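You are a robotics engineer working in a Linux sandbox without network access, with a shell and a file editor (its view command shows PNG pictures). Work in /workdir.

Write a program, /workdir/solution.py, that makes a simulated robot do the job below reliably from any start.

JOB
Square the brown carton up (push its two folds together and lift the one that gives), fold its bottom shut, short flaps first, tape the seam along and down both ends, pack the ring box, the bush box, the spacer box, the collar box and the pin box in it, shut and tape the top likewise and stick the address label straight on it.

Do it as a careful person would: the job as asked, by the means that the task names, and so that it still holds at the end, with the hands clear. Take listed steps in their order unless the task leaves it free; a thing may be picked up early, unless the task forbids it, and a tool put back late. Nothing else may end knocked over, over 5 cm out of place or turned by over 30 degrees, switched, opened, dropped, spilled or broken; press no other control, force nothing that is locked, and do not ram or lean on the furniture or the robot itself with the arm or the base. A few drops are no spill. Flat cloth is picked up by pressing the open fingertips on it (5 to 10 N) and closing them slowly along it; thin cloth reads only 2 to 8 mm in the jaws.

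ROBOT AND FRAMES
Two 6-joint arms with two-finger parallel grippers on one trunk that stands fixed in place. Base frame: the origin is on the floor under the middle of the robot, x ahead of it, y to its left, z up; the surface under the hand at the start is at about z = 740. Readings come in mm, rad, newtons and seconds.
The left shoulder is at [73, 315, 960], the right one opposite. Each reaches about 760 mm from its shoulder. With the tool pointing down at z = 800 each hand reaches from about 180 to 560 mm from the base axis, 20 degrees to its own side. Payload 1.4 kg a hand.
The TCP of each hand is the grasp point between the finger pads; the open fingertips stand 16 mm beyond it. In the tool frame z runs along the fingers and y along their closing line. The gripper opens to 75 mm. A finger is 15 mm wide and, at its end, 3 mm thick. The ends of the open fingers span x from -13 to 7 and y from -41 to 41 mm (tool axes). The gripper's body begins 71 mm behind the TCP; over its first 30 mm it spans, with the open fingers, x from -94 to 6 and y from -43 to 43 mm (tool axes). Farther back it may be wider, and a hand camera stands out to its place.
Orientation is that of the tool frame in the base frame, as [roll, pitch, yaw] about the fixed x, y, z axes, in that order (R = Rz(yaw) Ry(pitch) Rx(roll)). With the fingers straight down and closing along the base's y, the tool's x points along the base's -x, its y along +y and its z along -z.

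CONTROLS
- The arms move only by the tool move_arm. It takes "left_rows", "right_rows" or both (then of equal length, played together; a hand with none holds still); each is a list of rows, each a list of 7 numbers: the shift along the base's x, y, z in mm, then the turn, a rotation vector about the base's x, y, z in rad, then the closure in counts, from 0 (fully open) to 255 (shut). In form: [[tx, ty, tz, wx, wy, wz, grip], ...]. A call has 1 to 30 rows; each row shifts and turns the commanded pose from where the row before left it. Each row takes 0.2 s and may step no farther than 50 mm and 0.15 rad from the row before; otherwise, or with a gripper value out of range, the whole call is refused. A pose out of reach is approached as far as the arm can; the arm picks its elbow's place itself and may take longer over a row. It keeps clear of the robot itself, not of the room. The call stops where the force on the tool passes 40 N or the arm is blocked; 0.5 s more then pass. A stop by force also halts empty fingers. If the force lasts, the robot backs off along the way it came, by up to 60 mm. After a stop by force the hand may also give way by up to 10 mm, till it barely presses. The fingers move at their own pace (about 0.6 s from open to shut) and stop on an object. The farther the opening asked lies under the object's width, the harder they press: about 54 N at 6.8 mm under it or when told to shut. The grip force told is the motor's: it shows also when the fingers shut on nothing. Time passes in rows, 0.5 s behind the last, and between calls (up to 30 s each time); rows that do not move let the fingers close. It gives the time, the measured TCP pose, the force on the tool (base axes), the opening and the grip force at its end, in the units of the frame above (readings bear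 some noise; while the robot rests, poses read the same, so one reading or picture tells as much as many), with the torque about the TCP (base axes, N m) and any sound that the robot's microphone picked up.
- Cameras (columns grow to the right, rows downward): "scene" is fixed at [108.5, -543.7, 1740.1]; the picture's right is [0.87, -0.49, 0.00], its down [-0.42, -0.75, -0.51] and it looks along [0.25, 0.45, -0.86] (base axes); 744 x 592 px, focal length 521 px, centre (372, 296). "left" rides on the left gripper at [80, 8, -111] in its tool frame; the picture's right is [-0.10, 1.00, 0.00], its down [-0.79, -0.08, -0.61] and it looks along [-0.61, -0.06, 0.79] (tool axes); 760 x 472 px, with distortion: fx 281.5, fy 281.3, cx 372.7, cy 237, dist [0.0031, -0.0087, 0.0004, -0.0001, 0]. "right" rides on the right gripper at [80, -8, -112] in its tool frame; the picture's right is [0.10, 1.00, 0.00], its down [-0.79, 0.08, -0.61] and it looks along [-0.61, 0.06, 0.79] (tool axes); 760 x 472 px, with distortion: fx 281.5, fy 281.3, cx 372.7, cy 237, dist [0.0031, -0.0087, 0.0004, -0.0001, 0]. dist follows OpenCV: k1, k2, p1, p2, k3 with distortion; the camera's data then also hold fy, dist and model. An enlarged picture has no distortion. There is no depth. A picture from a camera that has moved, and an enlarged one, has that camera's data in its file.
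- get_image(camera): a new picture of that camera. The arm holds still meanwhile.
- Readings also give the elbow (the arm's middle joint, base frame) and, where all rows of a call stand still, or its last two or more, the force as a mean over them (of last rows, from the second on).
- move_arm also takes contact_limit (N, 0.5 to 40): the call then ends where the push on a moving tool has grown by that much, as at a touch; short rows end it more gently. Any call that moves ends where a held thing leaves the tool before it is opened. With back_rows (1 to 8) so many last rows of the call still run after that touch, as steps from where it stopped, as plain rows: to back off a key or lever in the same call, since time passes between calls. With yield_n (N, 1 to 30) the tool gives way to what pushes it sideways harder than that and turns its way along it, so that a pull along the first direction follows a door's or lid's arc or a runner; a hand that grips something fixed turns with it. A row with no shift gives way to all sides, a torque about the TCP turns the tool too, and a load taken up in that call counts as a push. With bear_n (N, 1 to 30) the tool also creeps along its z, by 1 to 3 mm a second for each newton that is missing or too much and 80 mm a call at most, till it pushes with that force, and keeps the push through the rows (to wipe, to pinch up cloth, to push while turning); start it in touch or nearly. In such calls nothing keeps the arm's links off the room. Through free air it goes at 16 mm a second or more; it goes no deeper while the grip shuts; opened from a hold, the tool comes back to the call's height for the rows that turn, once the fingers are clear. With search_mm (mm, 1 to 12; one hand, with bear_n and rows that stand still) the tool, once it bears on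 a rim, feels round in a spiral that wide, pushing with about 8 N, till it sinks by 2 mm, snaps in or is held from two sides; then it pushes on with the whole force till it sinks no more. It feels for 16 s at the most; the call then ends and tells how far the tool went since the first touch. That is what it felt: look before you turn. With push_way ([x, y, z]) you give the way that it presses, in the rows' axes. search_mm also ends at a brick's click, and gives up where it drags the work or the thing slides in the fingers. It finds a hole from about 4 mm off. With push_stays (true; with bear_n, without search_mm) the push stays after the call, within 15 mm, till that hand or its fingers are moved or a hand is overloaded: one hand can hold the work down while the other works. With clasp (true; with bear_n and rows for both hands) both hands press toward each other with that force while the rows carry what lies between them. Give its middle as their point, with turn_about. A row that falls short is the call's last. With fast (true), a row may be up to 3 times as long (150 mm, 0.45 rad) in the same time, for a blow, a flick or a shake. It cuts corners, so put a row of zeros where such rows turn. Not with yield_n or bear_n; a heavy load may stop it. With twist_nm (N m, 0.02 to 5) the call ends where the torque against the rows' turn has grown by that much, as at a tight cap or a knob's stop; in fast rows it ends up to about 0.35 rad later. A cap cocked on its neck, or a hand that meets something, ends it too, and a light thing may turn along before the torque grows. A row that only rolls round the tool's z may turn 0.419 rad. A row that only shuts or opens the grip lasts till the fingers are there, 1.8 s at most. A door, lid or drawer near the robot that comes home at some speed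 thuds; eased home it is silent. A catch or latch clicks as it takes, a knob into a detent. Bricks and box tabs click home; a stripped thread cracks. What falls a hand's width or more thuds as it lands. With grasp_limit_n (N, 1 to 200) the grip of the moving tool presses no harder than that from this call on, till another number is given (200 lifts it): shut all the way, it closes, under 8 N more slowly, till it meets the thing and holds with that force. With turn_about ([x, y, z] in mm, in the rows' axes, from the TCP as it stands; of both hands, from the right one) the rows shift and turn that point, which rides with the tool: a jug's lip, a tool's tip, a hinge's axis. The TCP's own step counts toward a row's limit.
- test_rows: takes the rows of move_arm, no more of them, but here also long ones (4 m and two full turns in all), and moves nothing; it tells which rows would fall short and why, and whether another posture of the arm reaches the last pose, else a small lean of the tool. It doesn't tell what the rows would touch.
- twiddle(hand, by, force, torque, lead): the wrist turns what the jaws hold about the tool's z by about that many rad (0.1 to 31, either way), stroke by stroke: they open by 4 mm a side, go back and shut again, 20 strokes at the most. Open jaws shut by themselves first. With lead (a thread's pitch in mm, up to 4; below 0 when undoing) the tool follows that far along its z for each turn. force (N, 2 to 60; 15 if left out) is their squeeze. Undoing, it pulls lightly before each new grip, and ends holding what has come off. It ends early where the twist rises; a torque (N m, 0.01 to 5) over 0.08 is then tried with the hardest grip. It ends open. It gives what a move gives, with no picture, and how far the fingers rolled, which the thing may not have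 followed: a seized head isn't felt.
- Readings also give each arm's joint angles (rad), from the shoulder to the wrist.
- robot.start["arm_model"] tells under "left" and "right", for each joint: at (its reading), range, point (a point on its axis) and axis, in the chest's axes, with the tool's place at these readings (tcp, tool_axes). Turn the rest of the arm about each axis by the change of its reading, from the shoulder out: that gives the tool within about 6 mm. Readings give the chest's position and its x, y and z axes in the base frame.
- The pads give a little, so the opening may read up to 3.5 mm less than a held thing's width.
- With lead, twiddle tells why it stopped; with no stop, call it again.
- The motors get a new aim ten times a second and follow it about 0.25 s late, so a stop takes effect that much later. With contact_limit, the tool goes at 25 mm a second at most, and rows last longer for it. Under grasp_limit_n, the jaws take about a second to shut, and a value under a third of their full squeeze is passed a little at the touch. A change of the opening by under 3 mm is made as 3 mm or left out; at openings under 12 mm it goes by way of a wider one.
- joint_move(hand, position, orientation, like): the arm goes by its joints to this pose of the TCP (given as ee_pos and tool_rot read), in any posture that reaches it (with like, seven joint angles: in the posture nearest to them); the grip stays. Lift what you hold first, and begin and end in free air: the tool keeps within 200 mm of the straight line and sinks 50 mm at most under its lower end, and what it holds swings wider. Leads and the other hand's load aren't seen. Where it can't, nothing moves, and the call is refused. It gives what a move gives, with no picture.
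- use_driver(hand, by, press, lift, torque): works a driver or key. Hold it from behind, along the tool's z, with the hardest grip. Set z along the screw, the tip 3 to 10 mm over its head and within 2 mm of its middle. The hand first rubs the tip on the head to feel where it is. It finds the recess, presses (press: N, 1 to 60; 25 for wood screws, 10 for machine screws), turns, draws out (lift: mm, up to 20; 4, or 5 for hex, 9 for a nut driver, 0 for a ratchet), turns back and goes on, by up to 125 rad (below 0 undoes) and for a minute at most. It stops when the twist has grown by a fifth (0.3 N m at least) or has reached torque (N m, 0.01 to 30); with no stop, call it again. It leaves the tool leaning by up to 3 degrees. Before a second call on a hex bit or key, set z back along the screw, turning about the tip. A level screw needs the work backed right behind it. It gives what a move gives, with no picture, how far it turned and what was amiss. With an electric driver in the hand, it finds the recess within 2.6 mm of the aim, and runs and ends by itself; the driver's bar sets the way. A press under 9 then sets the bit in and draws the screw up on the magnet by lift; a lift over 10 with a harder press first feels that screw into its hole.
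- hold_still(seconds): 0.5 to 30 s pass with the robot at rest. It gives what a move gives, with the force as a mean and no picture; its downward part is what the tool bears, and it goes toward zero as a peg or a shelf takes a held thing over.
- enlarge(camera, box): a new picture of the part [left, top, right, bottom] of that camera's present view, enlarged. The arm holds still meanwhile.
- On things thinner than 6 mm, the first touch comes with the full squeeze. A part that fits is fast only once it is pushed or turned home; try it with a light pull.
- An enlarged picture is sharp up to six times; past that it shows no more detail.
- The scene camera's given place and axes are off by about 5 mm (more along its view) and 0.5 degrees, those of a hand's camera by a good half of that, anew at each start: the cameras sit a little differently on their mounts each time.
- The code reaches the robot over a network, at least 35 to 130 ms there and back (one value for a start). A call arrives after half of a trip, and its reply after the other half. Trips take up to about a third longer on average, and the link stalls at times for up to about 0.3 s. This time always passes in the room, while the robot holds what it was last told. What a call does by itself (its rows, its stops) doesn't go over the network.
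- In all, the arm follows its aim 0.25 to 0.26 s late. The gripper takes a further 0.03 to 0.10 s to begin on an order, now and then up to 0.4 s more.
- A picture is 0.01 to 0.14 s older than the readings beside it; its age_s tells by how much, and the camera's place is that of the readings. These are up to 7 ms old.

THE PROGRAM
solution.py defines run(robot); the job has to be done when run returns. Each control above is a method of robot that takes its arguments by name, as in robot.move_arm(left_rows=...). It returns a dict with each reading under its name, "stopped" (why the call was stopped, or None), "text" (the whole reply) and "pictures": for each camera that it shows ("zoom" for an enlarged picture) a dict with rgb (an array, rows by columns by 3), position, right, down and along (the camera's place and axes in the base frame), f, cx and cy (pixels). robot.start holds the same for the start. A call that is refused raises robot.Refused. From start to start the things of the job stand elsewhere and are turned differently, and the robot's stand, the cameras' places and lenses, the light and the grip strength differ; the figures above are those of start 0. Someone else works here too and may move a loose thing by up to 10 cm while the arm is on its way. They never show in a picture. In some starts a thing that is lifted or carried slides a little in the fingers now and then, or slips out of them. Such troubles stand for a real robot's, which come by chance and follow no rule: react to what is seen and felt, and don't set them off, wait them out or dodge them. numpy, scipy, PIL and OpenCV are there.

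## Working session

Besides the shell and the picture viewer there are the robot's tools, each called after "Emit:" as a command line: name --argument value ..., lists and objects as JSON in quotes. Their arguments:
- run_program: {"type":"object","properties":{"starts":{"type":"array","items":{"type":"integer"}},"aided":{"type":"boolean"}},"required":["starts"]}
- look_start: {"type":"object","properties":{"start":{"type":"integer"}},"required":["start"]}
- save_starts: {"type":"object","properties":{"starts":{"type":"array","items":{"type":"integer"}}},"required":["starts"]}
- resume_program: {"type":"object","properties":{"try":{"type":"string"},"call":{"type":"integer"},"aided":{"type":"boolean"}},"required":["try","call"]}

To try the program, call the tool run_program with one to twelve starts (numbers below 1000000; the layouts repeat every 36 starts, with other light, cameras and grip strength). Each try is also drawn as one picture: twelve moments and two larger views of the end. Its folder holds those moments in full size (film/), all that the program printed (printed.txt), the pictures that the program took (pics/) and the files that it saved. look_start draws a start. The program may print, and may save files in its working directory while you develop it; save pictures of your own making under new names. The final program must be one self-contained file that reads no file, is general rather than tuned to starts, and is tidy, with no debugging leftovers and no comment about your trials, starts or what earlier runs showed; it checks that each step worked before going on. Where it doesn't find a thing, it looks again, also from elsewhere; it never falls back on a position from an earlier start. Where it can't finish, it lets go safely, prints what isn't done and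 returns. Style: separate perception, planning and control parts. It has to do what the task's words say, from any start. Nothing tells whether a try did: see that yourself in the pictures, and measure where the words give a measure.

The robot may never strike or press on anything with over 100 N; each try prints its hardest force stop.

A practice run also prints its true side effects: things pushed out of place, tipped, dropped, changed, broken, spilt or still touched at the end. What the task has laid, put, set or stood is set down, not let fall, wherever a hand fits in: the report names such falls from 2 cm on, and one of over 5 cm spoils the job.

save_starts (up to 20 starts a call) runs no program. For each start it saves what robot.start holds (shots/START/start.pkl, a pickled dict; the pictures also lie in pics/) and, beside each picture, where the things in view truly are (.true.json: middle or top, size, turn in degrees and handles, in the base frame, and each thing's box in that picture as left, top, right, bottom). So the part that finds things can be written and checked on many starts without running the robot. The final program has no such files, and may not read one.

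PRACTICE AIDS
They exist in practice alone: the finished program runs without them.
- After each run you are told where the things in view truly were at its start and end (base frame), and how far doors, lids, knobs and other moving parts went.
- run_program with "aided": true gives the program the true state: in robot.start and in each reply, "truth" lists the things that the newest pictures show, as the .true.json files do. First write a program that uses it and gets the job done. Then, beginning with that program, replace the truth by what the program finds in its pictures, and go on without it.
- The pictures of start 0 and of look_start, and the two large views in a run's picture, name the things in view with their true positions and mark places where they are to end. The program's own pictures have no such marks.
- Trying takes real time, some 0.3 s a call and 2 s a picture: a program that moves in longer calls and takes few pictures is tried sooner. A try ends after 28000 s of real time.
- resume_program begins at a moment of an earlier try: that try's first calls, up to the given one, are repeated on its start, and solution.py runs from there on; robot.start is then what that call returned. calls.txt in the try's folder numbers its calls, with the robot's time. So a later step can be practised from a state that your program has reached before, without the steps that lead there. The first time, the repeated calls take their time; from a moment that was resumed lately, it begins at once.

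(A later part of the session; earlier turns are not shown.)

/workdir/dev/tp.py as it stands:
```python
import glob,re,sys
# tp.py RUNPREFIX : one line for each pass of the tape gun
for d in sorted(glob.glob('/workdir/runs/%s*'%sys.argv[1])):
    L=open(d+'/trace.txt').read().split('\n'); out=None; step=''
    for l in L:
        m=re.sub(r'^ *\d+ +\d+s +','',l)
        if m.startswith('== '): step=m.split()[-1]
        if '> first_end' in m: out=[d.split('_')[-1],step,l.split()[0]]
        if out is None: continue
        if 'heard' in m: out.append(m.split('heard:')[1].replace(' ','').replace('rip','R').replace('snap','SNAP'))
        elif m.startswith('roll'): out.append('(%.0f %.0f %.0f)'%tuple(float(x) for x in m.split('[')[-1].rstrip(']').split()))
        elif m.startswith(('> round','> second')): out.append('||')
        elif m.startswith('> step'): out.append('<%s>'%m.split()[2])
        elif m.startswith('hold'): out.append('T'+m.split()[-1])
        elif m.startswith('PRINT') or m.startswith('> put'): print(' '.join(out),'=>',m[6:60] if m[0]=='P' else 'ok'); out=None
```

```bash
cd /workdir; cat src/70_job.py
```

```text
# =============================================================================
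# The job, step by step
# =============================================================================

ATTEMPTS = 6
BOX_WEIGHT = 2.5
ROLLER_OFFSETS = (-2, -6, 3)        # across the seam, from one pass of the tape gun to the next


class Job:
    """Each step first looks how things stand, so that it can be begun anew after trouble."""

    def __init__(self, robot):
        self.rig, self.world = Rig(robot), World()
        self.mover = Mover(self.rig, self.world)
        self.eyes, self.porter = Eyes(self.mover), Porter(self.mover)
        self.layout = self.gun_home = None
        self.passes, self.strip_laid = 0, False     # of the tape gun, at the seam that is being taped
        self.in_hand = {}       # by hand: the name of the thing, its grasp and where it was taken from

    def steps(self):
        return [('look over the table', self.look_over),
                ('make room', self.make_room),
                ('square the carton up', self.square_up),
                ('fold the bottom shut', self.fold_bottom),
                ('tape the bottom', lambda: self.tape(self.fold_bottom, self.layout.bottom, EMPTY)),
                ('turn the carton over', self.turn_over),
                *[('pack the ' + name, lambda name=name: self.pack(name)) for name in SLOTS],
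                ('fold the top shut', self.fold_top),
                ('tape the top', lambda: self.tape(self.fold_top, self.layout.top, FULL)),
                ('stick the label on', self.stick_label)]

    def closing_steps(self):
        """What is done at the end even if the job could not be finished."""
        return [('put the tape gun back', self.put_gun_back)] * bool(self.layout) + [('take the hands clear', self.finish)]

    def attempt(self, name, step):
        """Whether the step could be done."""
        for count in range(ATTEMPTS):
            try:
                if count:
                    self.recover()
                step()
                return True
            except (Trouble, self.rig.robot.Refused) as trouble:
                print('%s: %s' % (name, trouble))
        return False

    def recover(self):
        """Get the hands free after trouble: find what has slipped from them and set down what has not."""
        self.eyes.sure = False
        self.mover.recover()
        for hand, (name, grasp, source) in list(self.in_hand.items()):
            arm = self.rig[hand]
            if not self.porter.holds(grasp) or not arm.carried:
                self.porter.release(hand, grasp.gap)
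                self.laid(hand, flat_pose(*(arm.aim @ grasp.hold.inverse()).p[:2], source.yaw, source.p[2]))
                self.eyes.locate_gun() if name == 'gun' else self.find_stray(name)
            elif name != 'gun':
                self.put(hand, source)

    # ------------------------------------------------------------------------- boxes and gun

    def laid(self, hand, pose):
        """Note that the thing from the hand now lies at pose."""
        name = self.in_hand.pop(hand)[0]
        if name == 'gun':
            self.world.gun = pose
        else:
            self.world.boxes[name] = Block(pose, vec(*BOXES[name][1]) / 2)

    def find_stray(self, name):
        """Find a box that has gone astray, on the table or in the carton."""
        world = self.world
        try:
            self.eyes.locate_box(name)
            if np.all(np.abs(world.carton.pose.local(world.boxes[name].pose.p)) < vec(WIDTH, LENGTH, DEPTH) / 2):
                world.remove(name)
        except Trouble:
            if not shows_in(self.eyes.watch_spot(world.carton.rim.p), world.carton, name):
                raise
            world.remove(name)

    def put(self, hand, pose):
        self.porter.put(self.in_hand[hand][1], pose)
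        self.laid(hand, pose)

    def put_if_free(self, hand, pose):
        """Set a box down at pose; if something lies there, take it back and see what has moved."""
        _, grasp, source = self.in_hand[hand]
        if self.porter.put(grasp, pose, 14):
            self.laid(hand, pose)
        else:
            self.put(hand, source)
            self.eyes.check_boxes(self.eyes.watch_spot(pose.p, 130))

    def pick(self, name, grasp, pose, solids, weight, middle):
        try:
            self.porter.pick(grasp, pose, solids, weight, middle)
        finally:
            if self.rig[grasp.hand].carried:
                self.in_hand[grasp.hand] = (name, grasp, pose)
                self.world.remove(name)

    def reach_box(self, name, plan):
        """Take a hand over a box as plan(box) says: with a grasp, and what is to follow. Gives both."""
        world = self.world
        for _ in range(4):
            box = world.boxes[name]
            grasp, sequel = plan(box)
            self.mover.stand_aside(OTHER[grasp.hand])
            self.porter.hover(grasp, box.pose)
            self.eyes.locate_box(name, self.eyes.look(grasp.hand))
            distance, angle = box.pose.gap(world.boxes[name].pose)
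            if distance < 8 and angle < 10:
                return grasp, sequel
        raise Trouble('the %s does not stay where it is' % name)

    def pick_box(self, name, grasp):
        box = self.world.boxes[name]
        self.pick(name, grasp, box.pose, [box], BOX_WEIGHT, box.pose.p)

    def fetch_gun(self, hold):
        world, grasp = self.world, gun_grasp(hold)
        if 'right' in self.in_hand:
            if self.in_hand['right'][1].hold is hold:
                return
            self.put('right', self.layout.gun_rest)
        for _ in range(4):
            gun = world.gun
            if margin('right', [(gun @ hold).backed(height) for height in (0, HOVER)]) < 2:
                if hold is CARRY_GRASP:
                    raise Trouble('the tape gun is out of reach')
                self.move_gun(self.layout.gun_rest)
                continue
            self.porter.hover(grasp, gun)
            self.eyes.locate_gun()
            if gun.gap(world.gun)[0] < 15:
                gun = world.gun
                return self.pick('gun', grasp, gun, gun_solids(gun) + drooped_head(gun @ hold, gun), GUN_WEIGHT, gun.at(GUN_MIDDLE))
        raise Trouble('the tape gun does not stay where it is')

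    def move_gun(self, goal):
        self.fetch_gun(CARRY_GRASP)
        self.put('right', goal)

    def move_box(self, name, busy, least_room=0):
        """Park a box clear of the busy points; if it cannot be grasped where it lies, only draw it out from there."""
        world = self.world

        def plan(box):
            grasps = [best_grasp(box, world.solids(name), hands=[hand]) for hand in hands_for(box.pose)]
            grasps = [grasp for grasp, room in grasps if room >= 3]
            if not grasps:
                return best_drawing(box, world.table, world.solids(name))
            for grasp in grasps:
                goal, room = best_parking(name, grasp, world, self.layout, busy)
                if room >= least_room:
                    return grasp, goal
            raise Crowded('there is no free place for the ' + name)

        grasp, goal = self.reach_box(name, plan)
        if grasp.width:
            self.pick_box(name, grasp)
            self.put_if_free(grasp.hand, goal)
        else:
            self.porter.draw(grasp, world.boxes[name].pose, goal)
            world.boxes[name] = world.boxes[name]._replace(pose=goal)
            self.eyes.locate_box(name, self.eyes.look(grasp.hand))

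    def clear_boxes(self):
        """Park the boxes that lie in the way, the freest first."""
        world = self.world
        for _ in range(2 * len(BOXES)):
            names = [name for name, box in world.boxes.items() if self.layout.in_way(box)]
            if not names:
                break
            self.move_box(max(names, key=lambda name: best_grasp(world.boxes[name], world.solids(name))[1]), self.layout.busy)

    def make_packable(self, name, carton, busy):
        """If there is little room to pack a box into the carton from where it lies, move it, given a free place."""
        with suppress(Crowded):
            for wanted in (6, 3, 0):
                if best_packing(name, self.world.boxes[name], carton, self.world.solids('carton', name))[2] > wanted:
                    break
                self.move_box(name, busy, 3)

    def free_boxes(self):
        """While the carton lies flat, bring the boxes to where they can be packed from."""
        for name in SLOTS:
            self.make_packable(name, self.layout.open_carton, self.layout.busy)

    # ------------------------------------------------------------------------- the steps

    def look_over(self):
        self.eyes.survey()
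        self.gun_home, self.layout = self.world.gun, Layout(self.world)

    def make_room(self):
        self.clear_boxes()
        if not self.world.gun or self.world.gun.gap(self.layout.gun_rest)[0] > 30:
            self.move_gun(self.layout.gun_rest)
        self.free_boxes()

    def square_up(self):
        world, goal = self.world, flat_pose(*self.layout.squaring).shifted(0, -Squarer.PLAY / 2, 0)
        if world.carton.shear < -80:
            Squarer(self.mover).hover()
        for _ in range(8):
            self.eyes.locate_lying()
            self.clear_boxes()
            squarer, short = Squarer(self.mover), -world.carton.shear
            distance, angle = squarer.flat.gap(goal)
            if short < 3.5:
                return
            if short < 80:
                squarer.open(90 - short, min(7.0, 0.4 * short))
            elif distance < 14 and angle < 5:
                squarer.open(FLAT, 7.0)
            else:
                squarer.drag(drag_path(squarer.flat, goal, world.solids('carton')))
                self.free_boxes()
        raise Trouble('the carton does not stay square')

    def tumble(self, place):
        """Give the carton a quarter turn forward."""
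        before = self.world.carton
        self.clear_boxes()
        self.mover.carry(tumble_path(before, place))
        self.eyes.locate_carton(self.world.carton, before, shear=3)
        if self.world.carton.pose.R[:, 2] @ before.pose.R[:, 2] > 0.7:
            raise Trouble('the carton did not turn')

    def slide(self, place, within=16.0):
        """Bring the carton to a place unless it is there."""
        aim = place
        for _ in range(3):
            if norm((self.world.carton.place - place) * (1, 1, 3)) < within:
                break
            self.clear_boxes()
            self.mover.carry(slide_path(self.world.carton, aim))
            self.eyes.locate_carton()
            aim = place + np.clip(aim - self.world.carton.place, -vec(22, 22, 10), vec(22, 22, 10))

    def fold_bottom(self):
        world = self.world
        self.eyes.make_sure()
        if world.carton.pose.R[2, 2] < 0.7:
            self.tumble(self.layout.folding)
        for _ in range(5):
            self.slide(self.layout.folding, 35)
            angles, folder = world.carton.upper, Folder(self.mover)
            risen = [hand for hand in SIDE if angles[hand] < 80 and angles['near'] < 20]
            if risen:
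                folder.crease_shorts(SIDE)
            elif not world.carton.half_shut:
                folder.crease_longs()
            else:
                return
            self.eyes.locate_flaps()
        raise Trouble('the flaps do not stay folded')

    def tape(self, fold, place, taping):
        """Tape the upper seam at the place; fold is the step that leaves its flaps half shut."""
        world = self.world
        if 'right' in self.in_hand:
            self.put('right', self.layout.gun_rest)
        if not self.strip_laid:
            self.eyes.make_sure()
            if not world.carton.half_shut:
                fold()
            self.slide(place)
            taper = Taper(self.eyes, taping, ROLLER_OFFSETS[self.passes % len(ROLLER_OFFSETS)])
            taper.set_flaps()
            self.fetch_gun(TAPE_GRASP)
            self.passes += 1
            taper.tape()
            self.strip_laid = True
            self.put('right', self.layout.gun_rest)
        whole, self.strip_laid = self.eyes.taped(), False
        if not whole:
            raise Trouble('the tape is not whole')
        world.carton, self.passes = world.carton.bent(**SHUT_FLAPS), 0

    def turn_over(self):
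        world = self.world
        self.eyes.make_sure()
        if world.carton.upper['near'] > 60:
            if world.carton.pose.R[2, 2] > 0.7:
                self.tumble(self.layout.tipping)
            if world.carton.pose.R[2, 2] > -0.7:
                self.tumble(self.layout.packing)
            world.carton = world.carton.inverted()
        self.slide(self.layout.packing, 30)
        for _ in range(3):
            upright = [hand for hand in SIDE if world.carton.upper[hand] > -48]
            if not upright:
                return
            Folder(self.mover).spread(upright)
            self.eyes.locate_flaps()
        raise Trouble('the short flaps do not stay spread')

    def pack(self, name):
        world = self.world
        self.eyes.make_sure()
        if name not in world.boxes:
            return

        def plan(box):
            grasp, way, room = best_packing(name, box, world.carton, world.solids('carton', name))
            if room < -2:
                raise Trouble('the %s cannot be packed from where it lies' % name)
            return grasp, way

        self.make_packable(name, world.carton, points_of(world.carton.solids()))
        grasp, way = self.reach_box(name, plan)
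        self.pick_box(name, grasp)
        outward = np.sign(SLOTS[name][0])
        self.porter.pack(grasp, way, [world.carton.rim.R @ vec(outward * x, y, 0) for x, y in ((0, 0), (6, -6), (-4, -12))])
        _, _, source = self.in_hand.pop(grasp.hand)
        views = self.eyes.look(grasp.hand) + self.eyes.locate_flaps()
        if not shows_in(views, world.carton, name):
            world.boxes[name] = Block(source, vec(*BOXES[name][1]) / 2)
            self.find_stray(name)
            raise Trouble('the %s did not show in the carton' % name)

    def fold_top(self):
        world = self.world
        self.eyes.make_sure()
        for _ in range(4):
            self.slide(self.layout.packing, 35)
            angles, folder = world.carton.upper, Folder(self.mover)
            if world.carton.half_shut:
                return
            folder.shut_over_goods() if max(angles['near'], angles['far']) < 20 else folder.crease_longs()
            self.eyes.locate_flaps()
        raise Trouble('the flaps do not stay folded')

    def take_label(self):
        self.mover.stand_aside('right')
        self.eyes.locate_label()
        Labeller(self.mover).peel()
        if self.eyes.label_left_behind():
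            self.porter.release('left', PINCH_GAP)
            raise Trouble('the label stayed on its feeder')

    def stick_label(self):
        eyes, left = self.eyes, self.rig['left']
        if not eyes.sure and not left.carried and eyes.stuck_label():
            self.mover.stand_aside('left')
            Labeller(self.mover).press_down()
        else:
            eyes.make_sure()
            if not left.carried:
                self.take_label()
            labeller = Labeller(self.mover)
            labeller.bring()
            labeller.stick()
        label = eyes.stuck_label()
        if not label or abs(wrap(label.yaw - self.world.carton.seam.yaw, 180)) > 10:
            raise Trouble('the label is not straight on the carton')

    def put_gun_back(self):
        world = self.world
        self.eyes.make_sure()
        self.slide(place_clear_of(world, self.gun_home), 10)
        self.mover.stand_aside('left')
        self.move_gun(self.gun_home)
        self.eyes.locate_gun()
        distance, angle = world.gun.gap(self.gun_home)
        if distance > 20 or angle > 12:
            raise Trouble('the tape gun is not in its place')

    def finish(self):
        """Set down what the hands hold and take them clear."""
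        self.recover()
        if 'right' in self.in_hand:
            self.put('right', self.layout.gun_rest)
        self.mover.stand_aside(*SIDE)


def run(robot):
    job = Job(robot)
    steps = job.steps()
    while steps and job.attempt(*steps[0]):
        steps.pop(0)
    undone = [name for name, _ in steps] + [name for name, step in job.closing_steps() if not job.attempt(name, step)]
    print('Not done: ' + '; '.join(undone) if undone else 'All done.')
```

```bash
cd /workdir; cat src/34_table_plan.py src/24_things.py
```

```text
# =============================================================================
# Planning: grasps, and where on the table everything happens
# =============================================================================

Grasp = namedtuple('Grasp', 'hand hold width gap')      # hold: the tool in the thing's frame
HOVER, BERTH = 55.0, 10.0
SLOTS = {'ring box': (-29, 72, 0), 'bush box': (32, 72, 0), 'spacer box': (32, 72, 34),
         'collar box': (-29, 72, 40), 'pin box': (0, -13, 0)}        # across, along and height over the carton's floor


def hands_for(pose):
    """The hands that may take a thing at pose, the handier one first."""
    return sorted((hand for hand in SIDE if SIDE[hand] * pose.p[1] > -130), key=lambda hand: -SIDE[hand] * (pose.p[1] + 80))


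def box_grasps(box, hands):
    """Ways (cost, grasp) to take a box from above, across its width."""
    width = 2 * box.half[1]
    return [(2 * hands.index(hand) + abs(lean) / 6 + abs(shift) / 6 + (21 - play) / 2,
             Grasp(hand, Pose(vec(shift, 0, box.half[2] - 3 - abs(lean) / 10), rot_z(turn) @ rot_y(lean) @ DOWN), width, width + play))
            for hand, turn, lean, shift, play in product(hands, (0, 180), (0, 12, -12, 25, -25, 40, -40), (0, 12, -12), (21, 14))]


def grasp_room(grasp, pose, solids):
    """The room that the hand has as it comes down on a thing at pose."""
    tool = pose @ grasp.hold
    line = [tool.backed(distance) for distance in (0, 25, HOVER)]
    spare = margin(grasp.hand, line + [tool.shifted(0, 0, 30)])
    if spare < 0:
        return 2.5 * spare - 20
    taken = sweep(on_tool=hand_points(grasp.gap), **{grasp.hand: line})
    return min(2.5 * spare, clearance(taken.points, solids), 4 * (taken.points[:, 2].min() - TABLE))


def in_slot(name, carton):
    half = vec(*BOXES[name][1]) / 2
    return Block(carton.rim @ Pose(vec(*SLOTS[name]) + (half[2] + 2 * CARD - DEPTH) * UP, rot_z(90)), half)


def packing_way(name, box, grasp, carton, turn):
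    """The box's frames from beside the carton, over the spread short flap, to its slot."""
    across, along, height = SLOTS[name]
    side, top = SIDE[grasp.hand], height + 2 * box.half[2] - (DEPTH - 2 * CARD) + 2
    tops = ((0, side * 225, 98), (0, side * 150, 95), (0.3 * across, along, 58), (0.4 * across, along, max(18, top + 40)),
            (across, along, min(top + 45, max(-10, top + 20))), (across, along, top))
    return [carton.rim @ Pose(vec(x, y, z - box.half[2]), rot_z(turn)) for x, y, z in tops]


def best_packing(name, box, carton, solids):
    """The grasp, the box's way into the carton and the room that they have."""
    walls = carton.solids()
    other_row = [in_slot(other, carton) for other in takewhile(name.__ne__, SLOTS) if SLOTS[other][1] != SLOTS[name][1]]

    def room(choice):
        grasp, turn = choice
        line = [frame @ grasp.hold for frame in packing_way(name, box, grasp, carton, turn)]
        spare = margin(grasp.hand, line)
        if spare < 0:
            return 2.5 * spare - 20
        taken = sweep(on_tool=hand_points(grasp.width + 4), **{grasp.hand: line})
        return min(taken.room(solids + other_row), 3 * clearance(taken.points, walls) + 6, 1.5 * grasp_room(grasp, box.pose, solids + walls))

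    options = [(cost, (grasp, turn)) for cost, grasp in box_grasps(box, hands_for(box.pose)) for turn in (90, -90)]
    (grasp, turn), worth = best_of(options, room, 18)
    return grasp, packing_way(name, box, grasp, carton, turn), worth


def best_grasp(box, solids, most_cost=math.inf, hands=None):
    """The grasp of a box that has most room, and that room."""
    options = [option for option in box_grasps(box, hands or hands_for(box.pose)) if option[0] <= most_cost]
    grasp, worth = best_of(options, lambda grasp: 2 * grasp_room(grasp, box.pose, solids), 24)
    return grasp, worth / 2


def best_drawing(box, table, solids):
    """Where shut fingertips can press on a box, and the frame that they draw it to so that it can be grasped."""
    top = box.pose.at(0, 0, box.half[2])

    def room(hand, touch, shift):
        taken = sweep(on_tool=hand_points(0), **{hand: [touch.backed(far).shifted(share * shift) for far in (0, HOVER) for share in (0, 0.5, 1)]})
        return min(taken.room(solids), 10 * (taken.points[:, 2].min() - top[2] + 7))

    def gain(hand, touch, shift):
        stops = [box._replace(pose=box.pose.shifted(share * shift)) for share in (0.25, 0.5, 0.75, 1)]
        least = min(clearance(points_of(stops) + 4.5 * UP, solids) + 3, on_table(table, points_of(stops)).min())
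        return best_grasp(stops[-1], solids, 4.5)[1] if least > 0 and room(hand, touch, shift) > 0 else -1000

    touches = [(lean / 4, placed(top, rot_z(way) @ rot_y(-lean) @ DOWN @ rot_z(spin), TIP))
               for lean, way, spin in product((10, 25, 38), range(0, 360, 30), range(0, 360, 45))]
    shifts = [(far / 20, rot_z(way) @ vec(far, 0, 0)) for way, far in product(range(0, 360, 15), (30, 55, 85, 120, 160))]
    for hand in hands_for(box.pose):
        touch, worth = best_of(touches, lambda touch: room(hand, touch, np.zeros(3)), 20)
        if worth > 0:
            shift, gained = best_of(shifts, lambda shift: gain(hand, touch, shift), 12)
            if gained > 5:
                return Grasp(hand, box.pose.inverse() @ touch, 0, 0), box.pose.shifted(shift)
    raise Crowded('the hand cannot get at the box')


def best_parking(name, grasp, world, layout, busy):
    """A frame on the table, clear of the busy points, where the grasped box can be left, and the room there.

    The room counts as slight if that box or another thing would be hard to grasp afterwards."""
    box, table, solids = world.boxes[name], world.table, world.solids(name) + gun_solids(layout.gun_rest)
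    grasp = grasp._replace(gap=grasp.width + 12)
    others = [(other.pose, best_grasp(other, world.solids(name, key))[0]) for key, other in world.boxes.items() if key != name]
    others += [(gun, gun_grasp(CARRY_GRASP)) for gun in (world.gun, layout.gun_rest) if gun]
    fingers = np.vstack([(pose @ other.hold).at(hand_points(other.gap)) for pose, other in others])
    side, height, options = SIDE[grasp.hand], TABLE + box.half[2], []
    for x, y in product(range(200, 600, 14), range(130, 680, 14)):
        middle = vec(x, side * y, height)
        if on_table(table, middle) > 25 and clearance(middle[None], solids) > 25 and np.linalg.norm(busy - middle, axis=1).min() > 28:
            cost = norm(middle - box.pose.p) / 200 + abs(math.hypot(x - 60, y - 300) - 330) / 50
            options += [(cost + abs(wrap(yaw - box.pose.yaw)) / 100, flat_pose(x, side * y, yaw, height)) for yaw in range(0, 360, 30)]

    def room(pose):
        there = box._replace(pose=pose)
        points = there.points()
        least = min(on_table(table, points).min() + 8, there.distance(busy).min() - BERTH, clearance(points, solids))
        if least < 0:
            return least - 20
        later = min(best_grasp(there, solids + layout.open_carton.solids(), 2)[1], there.distance(fingers).min())
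        return min(least + 6, grasp_room(grasp, pose, solids), max(later, 2 + later / 10))

    return best_of(options, room, 16)


def gun_grasp(hold):
    return Grasp('right', hold, 20.0, 54.0)


def drooped_head(tool, gun):
    """Where the gun's head would come to if it turned a little between the pads."""
    return gun_solids(tool @ Pose(np.zeros(3), rot_y(10 * np.sign(tool.R[:, 1] @ gun.R[:, 1]))) @ tool.inverse() @ gun)[2:3]


def gun_sweep(gun):
    return sweep(gun_solids(gun), hand_points(50), right=[(gun @ hold).backed(height) for hold in (TAPE_GRASP, CARRY_GRASP)
                                                           for height in (0, HOVER + 15)])


def best_gun_rest(world, busy):
    """Where the gun can lie out of the way such that the hand can take it either way."""
    fixtures, boxes = world.fixtures(), list(world.boxes.values())
    options = [(abs(x - 340) / 60 + abs(y + 380) / 80 + abs(yaw + 82) / 10, flat_pose(x, y, yaw, TABLE + GUN_HEIGHT))
               for x, y, yaw in product(range(230, 460, 20), range(-460, -290, 20), range(-110, -49, 10))]

    def room(gun):
        solids = gun_solids(gun)
        least = min(on_table(world.table, gun.at(np.array([(60, 0, 0), GUN_ROLL, (150, -20, 0)]))).min() - 15, clearance(busy, solids))
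        if least < 0:
            return least - 20
        taken = gun_sweep(gun)
        return min(least, taken.room(fixtures), 25) - 2 * (clearance(taken.points, boxes) < 20)

    gun, worth = best_of(options, room, 25)
    if worth < -5:
        raise Trouble('no free place for the tape gun')
    return gun


def best_place(world, wanted, spans, carton, *works):
    """The place (x, y, yaw) near the wanted one where the carton stands on the table and each work(place) has room."""
    fixtures = world.fixtures()

    def room(place):
        low = np.vstack([panel.corners for panel in carton.moved(place).solids()])
        least = on_table(world.table, place + 0.8 * (low[low[:, 2] < TABLE + 5] - place)).min()
        for work in works:
            least = min(least, work(place).room(fixtures)) if least > -10 else least
        return least

    return best_of([(norm(np.multiply(step, (1, 1, 4))) / 12, np.add(wanted, step)) for step in product(*spans)], room, 22)[0]


def place_clear_of(world, gun):
    """The nearest place for the carton that leaves room to lay the gun down."""
    carton, solids = world.carton, world.solids('carton')
    needed = sweep(gun_solids(gun), hand_points(50), right=[(gun @ CARRY_GRASP).backed(height) for height in (0, HOVER)]).points

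    def room(place):
        least = clearance(needed, carton.moved(place).solids())
        if least < 0 or norm(place - carton.place) < 1:
            return least
        return min(least, carry_sweep(carton, slide_path(carton, place), solids).room(solids))

    steps = product((-20, 0, 20), (0, 30, 50, 70, 90), (0, -10, -20))
    return best_of([(norm(step) / 12, carton.place + step) for step in steps], room, 18)[0]


def low_points(sweeps):
    """The sweeps' points near the table, thinned out."""
    points = np.vstack([step.points for step in sweeps])
    points = points[points[:, 2] < TABLE + 90]
    return points[np.unique(np.rint(points / 12), axis=0, return_index=True)[1]]


class Layout:
    """Where each step is done with the carton, and the space that the steps take."""

    def __init__(self, world):
        near = (range(-80, 61, 20), range(-75, 26, 25), (0,))
        turned = (range(-60, 61, 20), range(-50, 51, 25), range(-12, 7, 6))
        fixtures, flat, lying = world.fixtures(), flat_frame(world.carton), raised(ORIGIN, 90)
        standing = lying.moved(lying.place, 90)
        closed = standing.bent(**SHUT_FLAPS)
        tipped = closed.moved(closed.place, 90)
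        upright = tipped.moved(tipped.place, 90).inverted()
        full = upright.bent(**SHUT_FLAPS)
        taken = []

        def carried(carton, start, make_path):
            return lambda place: carry_sweep(carton.moved(start), make_path(carton.moved(start), place), fixtures)

        def choose(wanted, spans, carton, *works):
            place = best_place(world, wanted, spans, carton, *works)
            taken.extend(work(place) for work in works)
            return place

        def packing(place):
            return spreading_sweep(upright.moved(place)) | folding_sweep(upright.moved(place), packed=True)

        self.squaring = choose((410, 15, 0), near, lying, lambda place: squaring_sweep(flat_pose(*place)),
                               lambda place: sweep([flat_solids(frame)[0] for frame in drag_path(flat, flat_pose(*place), fixtures)[3:]]))
        self.folding = choose((400, 0, 0), near, standing, lambda place: folding_sweep(standing.moved(place)),
                              carried(lying, self.squaring, tumble_path))
        self.bottom = choose((450, -115, 42), turned, closed, lambda place: taping_sweep(closed.moved(place), EMPTY),
                             carried(closed, self.folding, slide_path))
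        self.tipping = choose((420, 0, 0), (near[0], near[1], (0, 12, 24)), tipped, carried(closed, self.bottom, tumble_path))
        self.packing = choose((390, 0, 0), near, upright, packing, carried(tipped, self.tipping, tumble_path))
        self.top = choose((440, -85, 36), turned, full, lambda place: taping_sweep(full.moved(place), FULL) | labelling_sweep(full.moved(place)),
                          carried(full, self.packing, slide_path))
        self.open_carton = upright.moved(self.packing).bent(left=-66, right=-66)
        taken.append(sweep([flat_solids(frame)[0] for frame in drag_path(flat, flat_pose(*self.squaring), fixtures)]))
        self.gun_rest = best_gun_rest(world, low_points(taken))
        self.busy = low_points(taken + [gun_sweep(self.gun_rest)])

    def in_way(self, box):
        return box.distance(self.busy).min() < BERTH - 4


# =============================================================================
# Perception: the things on the table
# =============================================================================

BOXES = {'ring box': ('blue', (72, 54, 40)), 'bush box': ('yellow', (70, 48, 34)), 'spacer box': ('green', (66, 46, 30)),
         'collar box': ('white', (64, 50, 32)), 'pin box': ('red', (70, 40, 28))}
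BENCH = (vec(190, -660), vec(760, 660))        # where things are looked for


def region_around(point, reach):
    return point[:2] - reach, point[:2] + reach


def found(views, pattern, build, yaws, region, hiders=(), least=0.6, turns=(0,)):
    """The place (x, y, yaw) of a thing that shows as a pattern of colours and has the edges of build(place)."""
    best = (0, None)
    for score, start in best_matches(views, pattern, *region, yaws):
        if score > max(least, best[0] - 1) and clearance(build(start)[0].pose.p[None], hiders) > 4:
            for turn in turns:
                place = fit_edges(views, build, start + (0, 0, turn), (10, 10, 10), hiders)
                support, count = edge_support(views, build(place), hiders)
                best = max(best, ((score + support) * (support > 0.4 and count > 12), place), key=lambda option: option[0])
    return best[1]


def find_flat(views, region=BENCH):
    """The carton as it lies flat."""
    middle = vec(0, -85, 0)
    pattern = [(TABLE + 10, 'card', 1.0, patch((-132, -200), (132, 200), 8)), (TABLE + 10, 'card', -1.0, frame_around(137, 205))]

    def frame(place):
        return flat_pose(*place) @ Pose(-middle, np.eye(3))

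    place = found(views, pattern, lambda place: flat_solids(frame(place)), np.arange(-60, 61, 2.0), region)
    return None if place is None else find_carton(views, [raised(frame(place), FLAT)], {'shear': 0.5})[0]


def gun_faces(gun):
    """The parts of the gun that show clear edges."""
    return gun_solids(gun)[:3] + [drum(gun, GUN_ROLL, 36, 27)]


def still_held(view, tool, hold):
    """Whether the hand at tool still has the gun near to hold: the gun may slide and turn between the pads."""
    def hub(values):
        return [drum(tool @ (hold @ Pose(vec(values[0], 0, 0), rot_y(values[1]))).inverse(), GUN_ROLL, 37.5, 27)]

    values = fit_edges([view], hub, (0, 0), (8, 10), reaches=(6, 4, 3, 2, 1.5, 1.5), step=3.0)
    inside, outside = (view.project(hub(values)[0].pose.at(ring((0, 0, 27), radius, 60))) for radius in (31, 45))
    red = [likeness(view.tints.at(pixels[view.shows(pixels)]), 'red').mean() for pixels in (inside, outside)]
    return abs(values[0]) < 10 and abs(values[1]) < 6 and red[0] > red[1] + 0.4


def box_on_table(place, size):
    return Block(flat_pose(*place, TABLE + size[2] / 2), vec(*size) / 2)


def box_ends(half):
    """Points on the coloured ends of a box's top."""
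    x, y, z = half
    end = patch((0.58 * x, 3 - y), (x - 3, y - 3), 3)
    return np.vstack([end, -end]) + z * UP


def find_box(views, name, region=BENCH, hiders=()):
    """The box as a block whose x is its longer level side."""
    colour, size = BOXES[name]
    x, y, top = size[0] / 2, size[1] / 2, TABLE + size[2]
    pattern = [(top, colour, 0.8, box_ends((x, y, 0))), (top, colour, -0.5, frame_around(x, y)),
               (top, 'white', 0.35, patch((-0.4 * x, 6 - y), (0.4 * x, y - 6), 3))]
    place = found(views, pattern, lambda place: [box_on_table(place, size)], np.arange(0, 180, 7.5), region, hiders, 0.5, (0, 90))
    return None if place is None else box_on_table(place, size)


def find_gun(views, region=BENCH):
    """The frame of the tape gun as it lies on its side."""
    top = TABLE + GUN_HEIGHT + 26
    pattern = [(top, 'red', 0.4, ring((0, 0, 0), 24, 24)), (top, 'tape', 0.3, ring((0, 0, 0), 45, 36)),
               (top - 10, 'red', 0.4, patch((-54, -4), (54, 4)) - GUN_ROLL)]

    def frame(place):
        return flat_pose(*place, TABLE + GUN_HEIGHT) @ Pose(-GUN_ROLL, np.eye(3))

    place = found(views, pattern, lambda place: gun_faces(frame(place)), np.arange(-180, 180, 4.0), region, turns=(0, -4, 4, -8, 8))
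    return None if place is None else frame(place)


def find_label(views, region=BENCH):
    """The frame of the label on its feeder, x away from its free end."""
    sides = patch((-25, 44), (75, 54))
    pattern = [(LABEL_HEIGHT, 'white', 0.8, patch((-52, -34), (52, 34))),
               (LABEL_HEIGHT, 'dark', 0.5, np.vstack([sides, sides * (1, -1, 1), patch((63, -50), (80, 50))]))]
    place = found(views, pattern, lambda place: [Block(flat_pose(*place, LABEL_HEIGHT), LABEL_HALF)],
                  np.arange(-90, 90, 4.0), region)
    return None if place is None else flat_pose(*place, LABEL_HEIGHT)


def find_stuck_label(views, carton):
    """The frame of the label on the carton's top."""
    top = carton.seam.p[2]
    pattern = [(top, 'white', 1.0, patch((-52, -34), (52, 34))), (top, 'white', -0.5, frame_around(57, 38))]
    place = found(views, pattern, lambda place: [Block(flat_pose(*place, top), LABEL_HALF)], np.arange(-90, 90, 4.0),
                  region_around(carton.seam.p, 90), least=0.4)
    return None if place is None else flat_pose(*place, top)


def table_edge(views, hiders, middle, way, length, reach):
    """The line (a point, and its yaw) near middle and about along way where the table's colour ends most clearly."""
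    across = np.cross(UP, way)
    steps, offsets = np.arange(-length / 2, length / 2, 8.0), np.arange(-reach - 50, reach + 51, 2.0)
    points = middle + steps[:, None, None] * way + offsets[:, None] * across
    total, count = 0, 1.0
    for view in views:
        pixels = view.project(points)
        shown = view.shows(pixels) & ~hidden(view.pose.p, points, view.arms + hiders)
        tints, both = view.tints.at(pixels) * (2, 2, 1), (shown[:, 4:] & shown[:, :-4])[..., None]
        total, count = total + both * np.clip(tints[:, 4:] - tints[:, :-4], -0.15, 0.15), count + both
    change, rows = total / count, np.arange(len(steps))[:, None]
    columns = np.flatnonzero(np.abs(offsets[2:-2]) <= reach)
    options = []
    for turn in np.arange(-4, 4.1, 0.2):
        line = change[rows, columns + np.rint(steps * sin(turn) / 2).astype(int)[:, None]]
        parts = sum(np.linalg.norm(part.sum(axis=0), axis=-1) ** 0.5 for part in np.array_split(line, 6))
        options.append((parts.max(), offsets[2:-2][columns[parts.argmax()]], turn))
    _, offset, turn = max(options)
    return middle + offset * across, turn


def find_table(views, known):
    """The table's top as a thin block."""
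    hiders = [solid._replace(half=solid.half + 8) for solid in known + STAND if isinstance(solid, Block)]
    front, yaw = table_edge(views, hiders, vec(240, 0, TABLE), vec(0, 1, 0), 1040, 140)
    frame = Pose(front, rot_z(yaw))
    left, right = (frame.local(table_edge(views, hiders, frame.at(190, y, 0), frame.R[:, 0], 340, 120)[0])[1]
                   for y in (600, -600))
    return block(frame, (0, right, -30), (900, left, 0))


def on_table(table, points):
    """How far within the table's edges the points lie."""
    return (table.half - np.abs(table.pose.local(points)))[..., :2].min(axis=-1)


def bare_table(view):
    """The mask of the pixels that surely show bare table."""
    tints = view.tints.whole
    return cv2.erode(np.uint8(likeness(tints, 'table') * (tints[..., 2] < 0.12) > 0.7) & view.usable, np.ones((7, 7)))


def find_relief(views, sights, table, known):
    """Whatever else stands on the table: as high as no bare table and no feature is seen through it."""
    corner, cell = vec(100, -760, TABLE), 8.0
    grid = level_grid(corner, (940, 760), TABLE, cell)
    suspect = (colour_at(views, grid, 'table') < 0.25) & (on_table(table, grid) > 12)
    for solid in known:
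        suspect &= solid.distance(grid + (0, 0, solid.pose.p[2] - TABLE)) > 24
    standing = ndimage.binary_opening(suspect, np.ones((3, 3)))
    heights, (parts, count) = np.zeros(standing.shape), ndimage.label(standing)
    areas = np.bincount(parts[standing], minlength=count + 1)
    standing &= areas[parts] > 25
    bare = [bare_table(view) for view in views]
    for level in (12, 24, 40, 56, 72, 88, 104, 128, 160, 200, 250, 320):
        heights[standing] = level
        points = grid[standing] + level * UP
        standing[standing] = sum(sample(mask, view.project(points), cv2.INTER_NEAREST) * ~hidden(view.pose.p, points, view.arms)
                                 for view, mask in zip(views, bare)) < 2
        standing &= ((np.bincount(parts[standing], minlength=count + 1) > 0.6 * areas) | (areas > 400))[parts]
    eyes, points = sights
    line = (points + np.linspace(0.01, 0.6, 70)[:, None, None] * (eyes - points) - corner).reshape(-1, 3)
    index = np.rint(line[:, :2] / cell).astype(int)
    inside = ((index >= 0) & (index < heights.shape)).all(axis=1)
    ceiling = np.full(heights.shape, np.inf)
    np.minimum.at(ceiling, tuple(index[inside].T), line[inside, 2])
    heights = np.minimum(heights, np.maximum(ndimage.grey_closing(ndimage.minimum_filter(ceiling, 3), 6) + cell, 12))
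    return Relief(corner, cell, ndimage.grey_dilation(ndimage.grey_opening(heights, 3), footprint=ndimage.generate_binary_structure(2, 1)))
```

```bash
cd /workdir; cat src/55_eyes.py src/28_world.py; python3 dev/tp.py 099
```

```text
# =============================================================================
# Control: looking at things
# =============================================================================

SURVEY = ((35, 7, 84, 76, 86, -18), (30, -14, 129, 9, 114, -64), (21, -10, 103, 49, 81, -11), (10, 5, 135, -35, 75, 100),
          (-7, 18, 82, 74, 122, 98), (2, 11, 72, 75, 91, 2), (2, -2, 100, 80, 90, -2), (4, 23, 70, 78, 58, -77),
          (-8, 33, 59, 71, 83, -58), (-20, 2, 130, -15, 55, -100), (-45, 20, 68, 74, 75, -97), (-46, 6, 100, 70, 45, -64),
          (-29, 11, 76, 73, 85, -14), (-38, 3, 96, 78, 90, -20), (-39, -16, 125, 27, 43, 41))     # postures over the table
SEARCH_SPOTS = [vec(x, y, TABLE + 20) for x in (330, 540) for y in (-480, -250, 0, 250, 480)]


class Eyes:
    """Points the hands' cameras at things and keeps the world up to date."""

    def __init__(self, mover):
        self.mover, self.rig, self.world = mover, mover.rig, mover.world
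        self.lenses, self.usual = {}, {}        # each hand's camera, and the table's tint in its pictures
        self.sure = False                       # whether the carton is as the world has it

    def survey(self):
        """Look over the whole table, learn the arms' faults from the pictures and find everything."""
        rig, world, views = self.rig, self.world, []
        for left, right in zip(SURVEY, SURVEY[::-1]):
            self.mover.travel(left=tool_pose('left', vec(*left)), right=tool_pose('right', vec(*right)))
            views += rig.look(*SIDE)
        faults, sights = calibrate(views)
        for hand in SIDE:
            rig[hand].correct(faults[hand])
            own = [view for view in views if view.hand == hand]
            self.lenses[hand], self.usual[hand] = Lens(own[0].mount, own[0].f), table_tint(own)
        for i, view in enumerate(views):
            other = views[i ^ 1]
            view.arms = arm_solids(other.hand, other.read + faults[other.hand][:6], other.gap)
            balance(view, self.usual[view.hand])
        world.carton = self.search('flat carton', find_flat, views)
        world.label = self.search('label', find_label, views)
        world.gun = self.search('tape gun', find_gun, views)
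        feeder = feeder_solids(world.label)
        boxes = {name: find_box(views, name, hiders=feeder) for name in BOXES}
        world.boxes = {name: box for name, box in boxes.items() if box}
        known = [solid for solids in world.things().values() for solid in solids]
        world.table = find_table(views, known)
        world.clutter = [find_relief(views, sights, world.table, known)]
        for name in BOXES.keys() - world.boxes.keys():
            world.boxes[name] = self.search(name, lambda views: find_box(views, name, hiders=world.solids()))

    def look(self, *hands):
        views = self.rig.look(*hands)
        for view in views:
            view.arms = body_solids(self.rig[OTHER[view.hand]].body)
            balance(view, self.usual[view.hand])
        return views

    def watch(self, points, facing, distance, hands, earlier=()):
        """Views of the points from places other than those of the earlier views."""
        rig, goals, shunned = self.rig, {}, [view.pose.p for view in earlier]
        bodies = {hand: rig[hand].body for hand in SIDE}
        for hand in hands:
            solids = self.world.solids() + (body_solids(bodies[OTHER[hand]]) if OTHER[hand] in goals or len(hands) == 1 else [])
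            goals[hand] = lookout(bodies[hand], self.lenses[hand], points, facing, solids, distance, shunned)
            bodies[hand] = bodies[hand]._replace(q=solve_arm(hand, goals[hand])[0])
            shunned.append((goals[hand] @ self.lenses[hand].mount).p)
        self.mover.travel(**goals)
        return self.look(*hands)

    def free_hands(self):
        return [hand for hand in SIDE if not self.rig[hand].carried]

    def watch_spot(self, spot, reach=70.0, earlier=()):
        """A view from above of the place round a spot."""
        hands = sorted(self.free_hands(), key=lambda hand: -SIDE[hand] * spot[1])[:1]
        return self.watch(spot + patch((-reach, -reach), (reach, reach), reach / 2), UP, 210 + reach, hands, earlier)

    def search(self, name, find, views=(), near=None):
        """What find makes of the views, or else of more views from all over the table."""
        thing, views = views and find(views), []
        for spot in sorted(SEARCH_SPOTS, key=lambda spot: -spot[1] if near is None else norm(spot - near)):
            if thing:
                break
            views += self.watch_spot(spot, 110)
            thing = find(views[-3:])
        if not thing:
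            raise Trouble('the %s is not to be seen' % name)
        return thing

    def locate(self, name, find, spot, reach, views=()):
        """What find(views, region) makes of the place where a thing was last seen, or else of the whole table."""
        region = region_around(spot, 130)
        thing, views = views and find(views, region), []
        while not thing and len(views) < 3:
            views += self.watch_spot(spot, reach, views)
            thing = find(views, region)
        return thing or self.search(name, lambda views: find(views, BENCH), views, spot)

    def locate_box(self, name, views=()):
        world = self.world
        before, hiders = world.boxes[name].pose, world.solids(name)
        box = self.locate(name, lambda views, region: find_box(views, name, region, hiders), before.p, 70, views)
        world.boxes[name] = box._replace(pose=flat_pose(*box.pose.p[:2], before.yaw + wrap(box.pose.yaw - before.yaw, 180), box.pose.p[2]))

    def locate_gun(self):
        self.world.gun = self.locate('tape gun', find_gun, self.world.gun.at(90, 10, 0), 100)

    def check_gun_hold(self):
        if not still_held(*self.look('right'), self.rig['right'].pose, TAPE_GRASP):
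            raise Trouble('the tape gun has shifted in the fingers')

    def locate_label(self):
        self.world.label = self.locate('label', find_label, self.world.label.p, 70)

    def label_left_behind(self):
        """Whether the left hand, just off the feeder, still sees the label on it."""
        return colour_at(self.look('left'), self.world.label.at(patch((-20, -30), (50, 30))), 'white').mean() > 0.5

    def stuck_label(self):
        """The label's frame on the carton, or None."""
        views = self.locate_carton()
        carton = self.world.carton
        return find_stuck_label(views, carton) or find_stuck_label(self.watch_spot(carton.seam.p, 90, views), carton)

    def locate_carton(self, *guesses, **loose):
        """Find the opened carton near one of the guesses. Gives the views that showed it."""
        world, views = self.world, []
        guesses = guesses or [world.carton]
        points = np.vstack([panel.corners[:4] for name, panel in world.carton.panels().items() for _ in range(1 + 2 * ('upper' in name))])
        middle = world.carton.pose.p
        facing = (points - middle) / np.linalg.norm(points - middle, axis=1, keepdims=True) + 0.7 * UP
        for attempt in range(3):
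            views += self.watch(points + 0.06 * (points - middle), facing, 410, self.free_hands(), views)
            carton, fit = find_carton(views, guesses, loose, world.solids('carton'))
            if fit > 0.78 - 0.08 * attempt:
                world.carton, self.sure = carton, True
                self.check_boxes(views)
                return views
            if not attempt:
                guesses = [guess.moved(guess.place + shift) for guess in guesses[::1 + len(guesses) // 4]
                           for shift in product((0, -50, 50), (0, -50, 50), (0, -20, 20))]
        raise Trouble('the carton is not as expected')

    def locate_lying(self):
        """Find the carton as it lies, anywhere from flat to past square."""
        flat = flat_frame(self.world.carton)
        self.locate_carton(*[raised(flat, angle) for angle in np.arange(FLAT, 120, 8)], shear=10)

    def locate_flaps(self):
        carton = self.world.carton
        others = [carton.bent(near=angle, far=angle) for angle in (50, 90) if carton.upper['near'] > HALF_SHUT]
        return self.locate_carton(carton, *others, shear=3, **dict.fromkeys(FLAP_TURN, 16))

    def tints_at(self, points, facing, hand, views):
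        """The tints of points on a face; where the views do not show it, the hand looks at it."""
        more = []
        while face_tints(views + more, points, facing) is None:
            if len(more) == 3:
                raise Trouble('the carton cannot be seen well')
            more += self.watch(points.reshape(-1, 3), facing, 280, [hand], more)
        return face_tints(views + more, points, facing)

    def taped(self):
        """Whether tape lies all along the seam and goes on down both ends."""
        views = self.locate_flaps()
        return all(tape_share(self.tints_at(*place, views)) > 0.8 for place in tape_places(self.world.carton))

    def make_sure(self):
        """Find the carton anew if there has been trouble since it was last seen."""
        if not self.sure:
            self.locate_flaps()

    def check_boxes(self, views):
        """Find anew each box that the views do not show where it was."""
        for name, box in list(self.world.boxes.items()):
            if colour_at(views, box.pose.at(box_ends(box.half)), BOXES[name][0], self.world.solids(name), 1.0).mean() < 0.35:
                self.locate_box(name)


class World:
    """What is known of the things on the table. A thing in a hand or in the carton is not listed."""

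    def __init__(self):
        self.clutter = [block(ORIGIN, (170, -900, 700), (1000, 900, 880)), block(ORIGIN, (630, -700, 700), (1000, 700, 1030))]
        self.table = self.label = self.gun = self.carton = None
        self.boxes = {}

    def things(self):
        things = {name: [box] for name, box in self.boxes.items()}
        for name, thing, shape in (('feeder', self.label, feeder_solids), ('gun', self.gun, gun_solids),
                                   ('carton', self.carton, Carton.solids)):
            if thing:
                things[name] = shape(thing)
        return things

    def remove(self, name):
        if name == 'gun':
            self.gun = None
        else:
            del self.boxes[name]

    def solids(self, *left_out):
        return STAND + self.clutter + [solid for name, solids in self.things().items() if name not in left_out for solid in solids]

    def fixtures(self):
        """What is never to be moved."""
        return self.solids('gun', 'carton', *BOXES)
start100 bottom 290 => tape the bottom: the tape gun has shifted in the finge
start100 bottom 329 T91 (-132 0 -54) R (-135 -2 -55) (-133 -2 -56) R (-133 1 -19) (-138 1 -14) || (-107 -2 20) R (-105 -2 8) (-106 -2 8) (-106 -1 6) R (-49 -6 8) SNAP (100 -4 8) || (147 0 -19) (142 -2 -20) (130 1 -17) (129 3 -18) R (128 4 -19) R (127 6 -55) (139 4 -58) SNAP (203 -1 55) => tape the bottom: the tape snapped on the way
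start100 bottom 418 T90 (-135 1 -60) (-134 0 -60) (-134 0 -59) R (-130 0 -20) (-136 3 -18) || (-108 0 14) SNAP,R (-106 -2 8) (-105 -2 7) (-106 -1 6) R,R (-46 -5 7) SNAP (-196 1 30) => tape the bottom: the tape does not take
start100 bottom 487 T90 (-136 -0 -58) (-133 -0 -59) (-135 0 -58) R (-132 -0 -20) (-136 3 -16) || (-107 0 15) R (-106 -1 8) (-105 -1 7) (-106 -1 7) R,R (-48 -7 8) R,R,R,R (104 -4 7) || (148 1 -17) (140 0 -17) (131 2 -19) (133 3 -19) R (128 4 -20) R (127 5 -50) (138 5 -57) SNAP (204 0 56) => ok
start100 top 833 T91 R (-136 2 -58) (-135 2 -57) (-133 2 -56) SNAP,R,R (-130 2 -19) (-137 3 -19) || (-106 1 16) R (-106 -2 9) (-106 -2 9) (-106 -2 8) R,R (-46 -4 7) R,R,R,R (103 -2 8) || (148 3 -19) (140 1 -18) (133 3 -20) (135 3 -21) R (134 4 -21) R (134 1 -53) (139 6 -58) SNAP (205 2 56) => ok
start103 bottom 308 T90 (-137 2 -56) (-135 1 -56) (-135 0 -54) R (-133 0 -18) (-135 1 -10) || (-110 -0 20) R (-109 -3 19) (-109 -3 19) (-110 -4 20) R,R (-53 -3 6) R,R,R,R (98 -2 7) || (145 -1 -16) (144 -5 -16) (143 -5 -17) (134 -2 -16) R (132 -0 -14) R (129 2 -50) (136 1 -56) SNAP (203 -1 59) => ok
start103 top 629 T91 (-136 -3 -53) R (-135 -4 -52) (-135 -3 -52) SNAP,R,R (-133 -1 -18) (-140 -6 -10) || (-112 -4 20) R (-112 -5 12) (-112 -6 12) (-113 -6 11) R,R (-47 -5 7) R,R,R,R (96 -4 6) || (144 -1 -15) (137 -3 -10) (137 -3 -12) (132 -3 -12) R (135 -3 -12) R (134 -2 -48) (136 -1 -49) SNAP (201 -4 61) => ok
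start105 bottom 612 T91 (-132 2 -59) (-134 0 -58) (-134 -0 -58) R (-134 1 -23) R (-136 3 -14) || (-108 1 13) R (-107 -0 8) (-107 -0 7) (-107 -1 7) R,R (-48 -3 6) R,R,R,R (100 -3 7) || (146 1 -18) (138 1 -19) (130 3 -18) R (132 2 -19) (123 4 -18) (122 9 -56) (138 6 -57) SNAP (199 1 56) => ok
start105 top 945 T89 (-135 2 -59) R (-134 1 -59) (-134 1 -58) SNAP,R,R (-134 3 -23) (-135 3 -17) || (-108 1 14) (-106 0 5) R (-107 -0 4) (-107 -0 4) R,R (-45 -4 6) R,R,R,R (102 -3 7) || (146 -0 -18) (138 -0 -19) (131 2 -19) R (134 2 -19) (133 1 -19) R (132 -1 -52) SNAP,R (138 1 -55) SNAP (200 0 55) => ok
start119 bottom 266 => tape the bottom: the tape gun has shifted in the finge
start119 bottom 313 T90 (-130 2 -52) R (-135 2 -53) (-134 1 -52) R (-132 2 -17) (-138 4 -14) || (-107 0 21) R (-103 2 9) (-103 2 9) (-104 2 9) R (-48 -2 7) R,R,R,R (103 -0 8) || (149 4 -18) (142 2 -14) (132 4 -14) (134 4 -15) R (134 4 -14) R (132 5 -52) (139 6 -53) SNAP (204 2 60) => ok
start119 top 633 => tape the top: the tape gun has shifted in the fingers
start119 top 673 => tape the top: the tape gun has shifted in the fingers
start119 top 712 T90 (-130 3 -53) R (-135 2 -54) (-134 1 -53) R (-132 3 -18) (-136 7 -14) || (-108 1 22) R (-106 1 8) (-107 1 8) (-106 0 8) R,R (-44 -1 6) R,R,R,R (100 1 6) || (148 3 -16) (141 2 -14) (131 4 -14) R (135 3 -14) (134 4 -14) R (133 3 -53) (138 6 -56) SNAP (202 4 58) => ok
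start134 bottom 342 T90 (-131 0 -55) R (-135 -0 -55) (-134 0 -55) R (-131 0 -18) (-138 3 -17) || (-106 0 20) R (-106 1 2) (-106 1 2) (-106 2 1) R (-49 -4 8) R R,R,R,R (99 -4 11) || (147 -0 -17) (140 -0 -15) (128 2 -15) (133 2 -17) R (131 2 -17) R (128 3 -50) (142 2 -55) SNAP (202 -0 57) => ok
start134 top 698 T90 (-133 0 -56) R (-135 -2 -56) (-133 -2 -56) R (-133 2 -20) (-136 1 -13) || (-109 -4 21) R (-105 1 3) R (-105 0 3) (-105 1 3) R,R (-45 -5 6) R,R,R (103 -5 8) || SNAP,R (147 1 -17) (141 -1 -19) (130 1 -17) (135 0 -18) R (135 0 -18) R,SNAP,R (132 -1 -51) (143 0 -55) SNAP (205 -1 58) => tape the top: the tape snapped on the way
start134 top 793 T90 (-135 0 -58) R (-132 0 -58) (-135 -0 -58) R (-133 1 -20) (-135 1 -15) || (-107 -1 19) R (-105 2 2) (-104 2 2) (-105 1 2) R,R (-44 -6 7) R,R,R,R (103 -5 8) || (147 -0 -18) (140 -1 -18) (128 2 -19) R (134 1 -19) (135 1 -18) R,SNAP,R (134 -2 -52) (140 2 -55) SNAP (206 -1 55) => ok
start137 bottom 288 T90 (-135 -2 -54) (-134 -3 -54) (-134 -3 -54) R (-134 -1 -18) R (-135 -0 -11) || (-110 -3 21) R (-106 -4 11) (-107 -4 11) (-107 -4 11) R,R (-49 -6 7) R,R,R,R (100 -5 10) || (148 -0 -17) (143 -3 -16) (140 -3 -17) (133 0 -15) R (132 2 -16) R (131 4 -51) (140 0 -54) SNAP (205 -3 58) => ok
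start137 top 651 thud => tape the top: stopped in row 11 (right hand): the held
start144 bottom 275 T91 (-135 -1 -54) R (-135 -2 -55) (-134 0 -55) R (-133 2 -20) (-137 3 -18) || (-107 -3 20) R (-106 -2 7) (-106 -3 7) (-106 -3 7) R,R (-45 -4 6) R,R,R,R (103 -2 4) || (147 -0 -19) (139 0 -18) (131 2 -17) R (134 1 -17) (133 0 -18) R (129 2 -55) (138 4 -58) SNAP (204 -2 55) => ok
start92 bottom 325 T91 (-134 1 -52) R (-136 -1 -53) (-133 -1 -53) R (-132 -1 -14) (-136 3 -13) || (-105 -1 20) R (-105 0 7) (-107 -0 6) (-107 -0 6) R,R (-48 -3 7) R,R (100 -3 10) || SNAP,R (146 1 -16) (139 -0 -17) (133 1 -15) R (135 1 -15) (130 1 -15) R (129 3 -46) (138 3 -54) SNAP (202 0 59) => tape the bottom: the tape snapped on the way
start92 bottom 417 T90 R (-134 1 -55) (-136 0 -54) (-133 -0 -54) R (-131 -0 -14) (-137 1 -11) || (-107 -1 20) R (-105 0 7) R (-106 0 7) (-106 -0 7) R (-46 -4 6) R,R,R,R (100 -3 9) || (148 -0 -17) (140 -1 -15) (131 2 -16) R (134 1 -16) (130 1 -15) R (130 4 -51) (142 2 -56) SNAP (202 -2 57) => ok
start92 top 723 T90 (-136 2 -56) R (-135 1 -56) (-133 1 -54) SNAP,R,R (-132 1 -15) (-137 2 -14) || (-105 0 20) R (-105 -1 10) (-106 -1 9) (-106 -1 9) R,R (-44 -4 8) R R,R,R,R (103 -2 9) || (148 2 -16) (141 -0 -16) R (134 1 -16) (135 1 -16) (135 1 -16) R (135 0 -50) (142 4 -56) SNAP (202 1 58) => ok
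```

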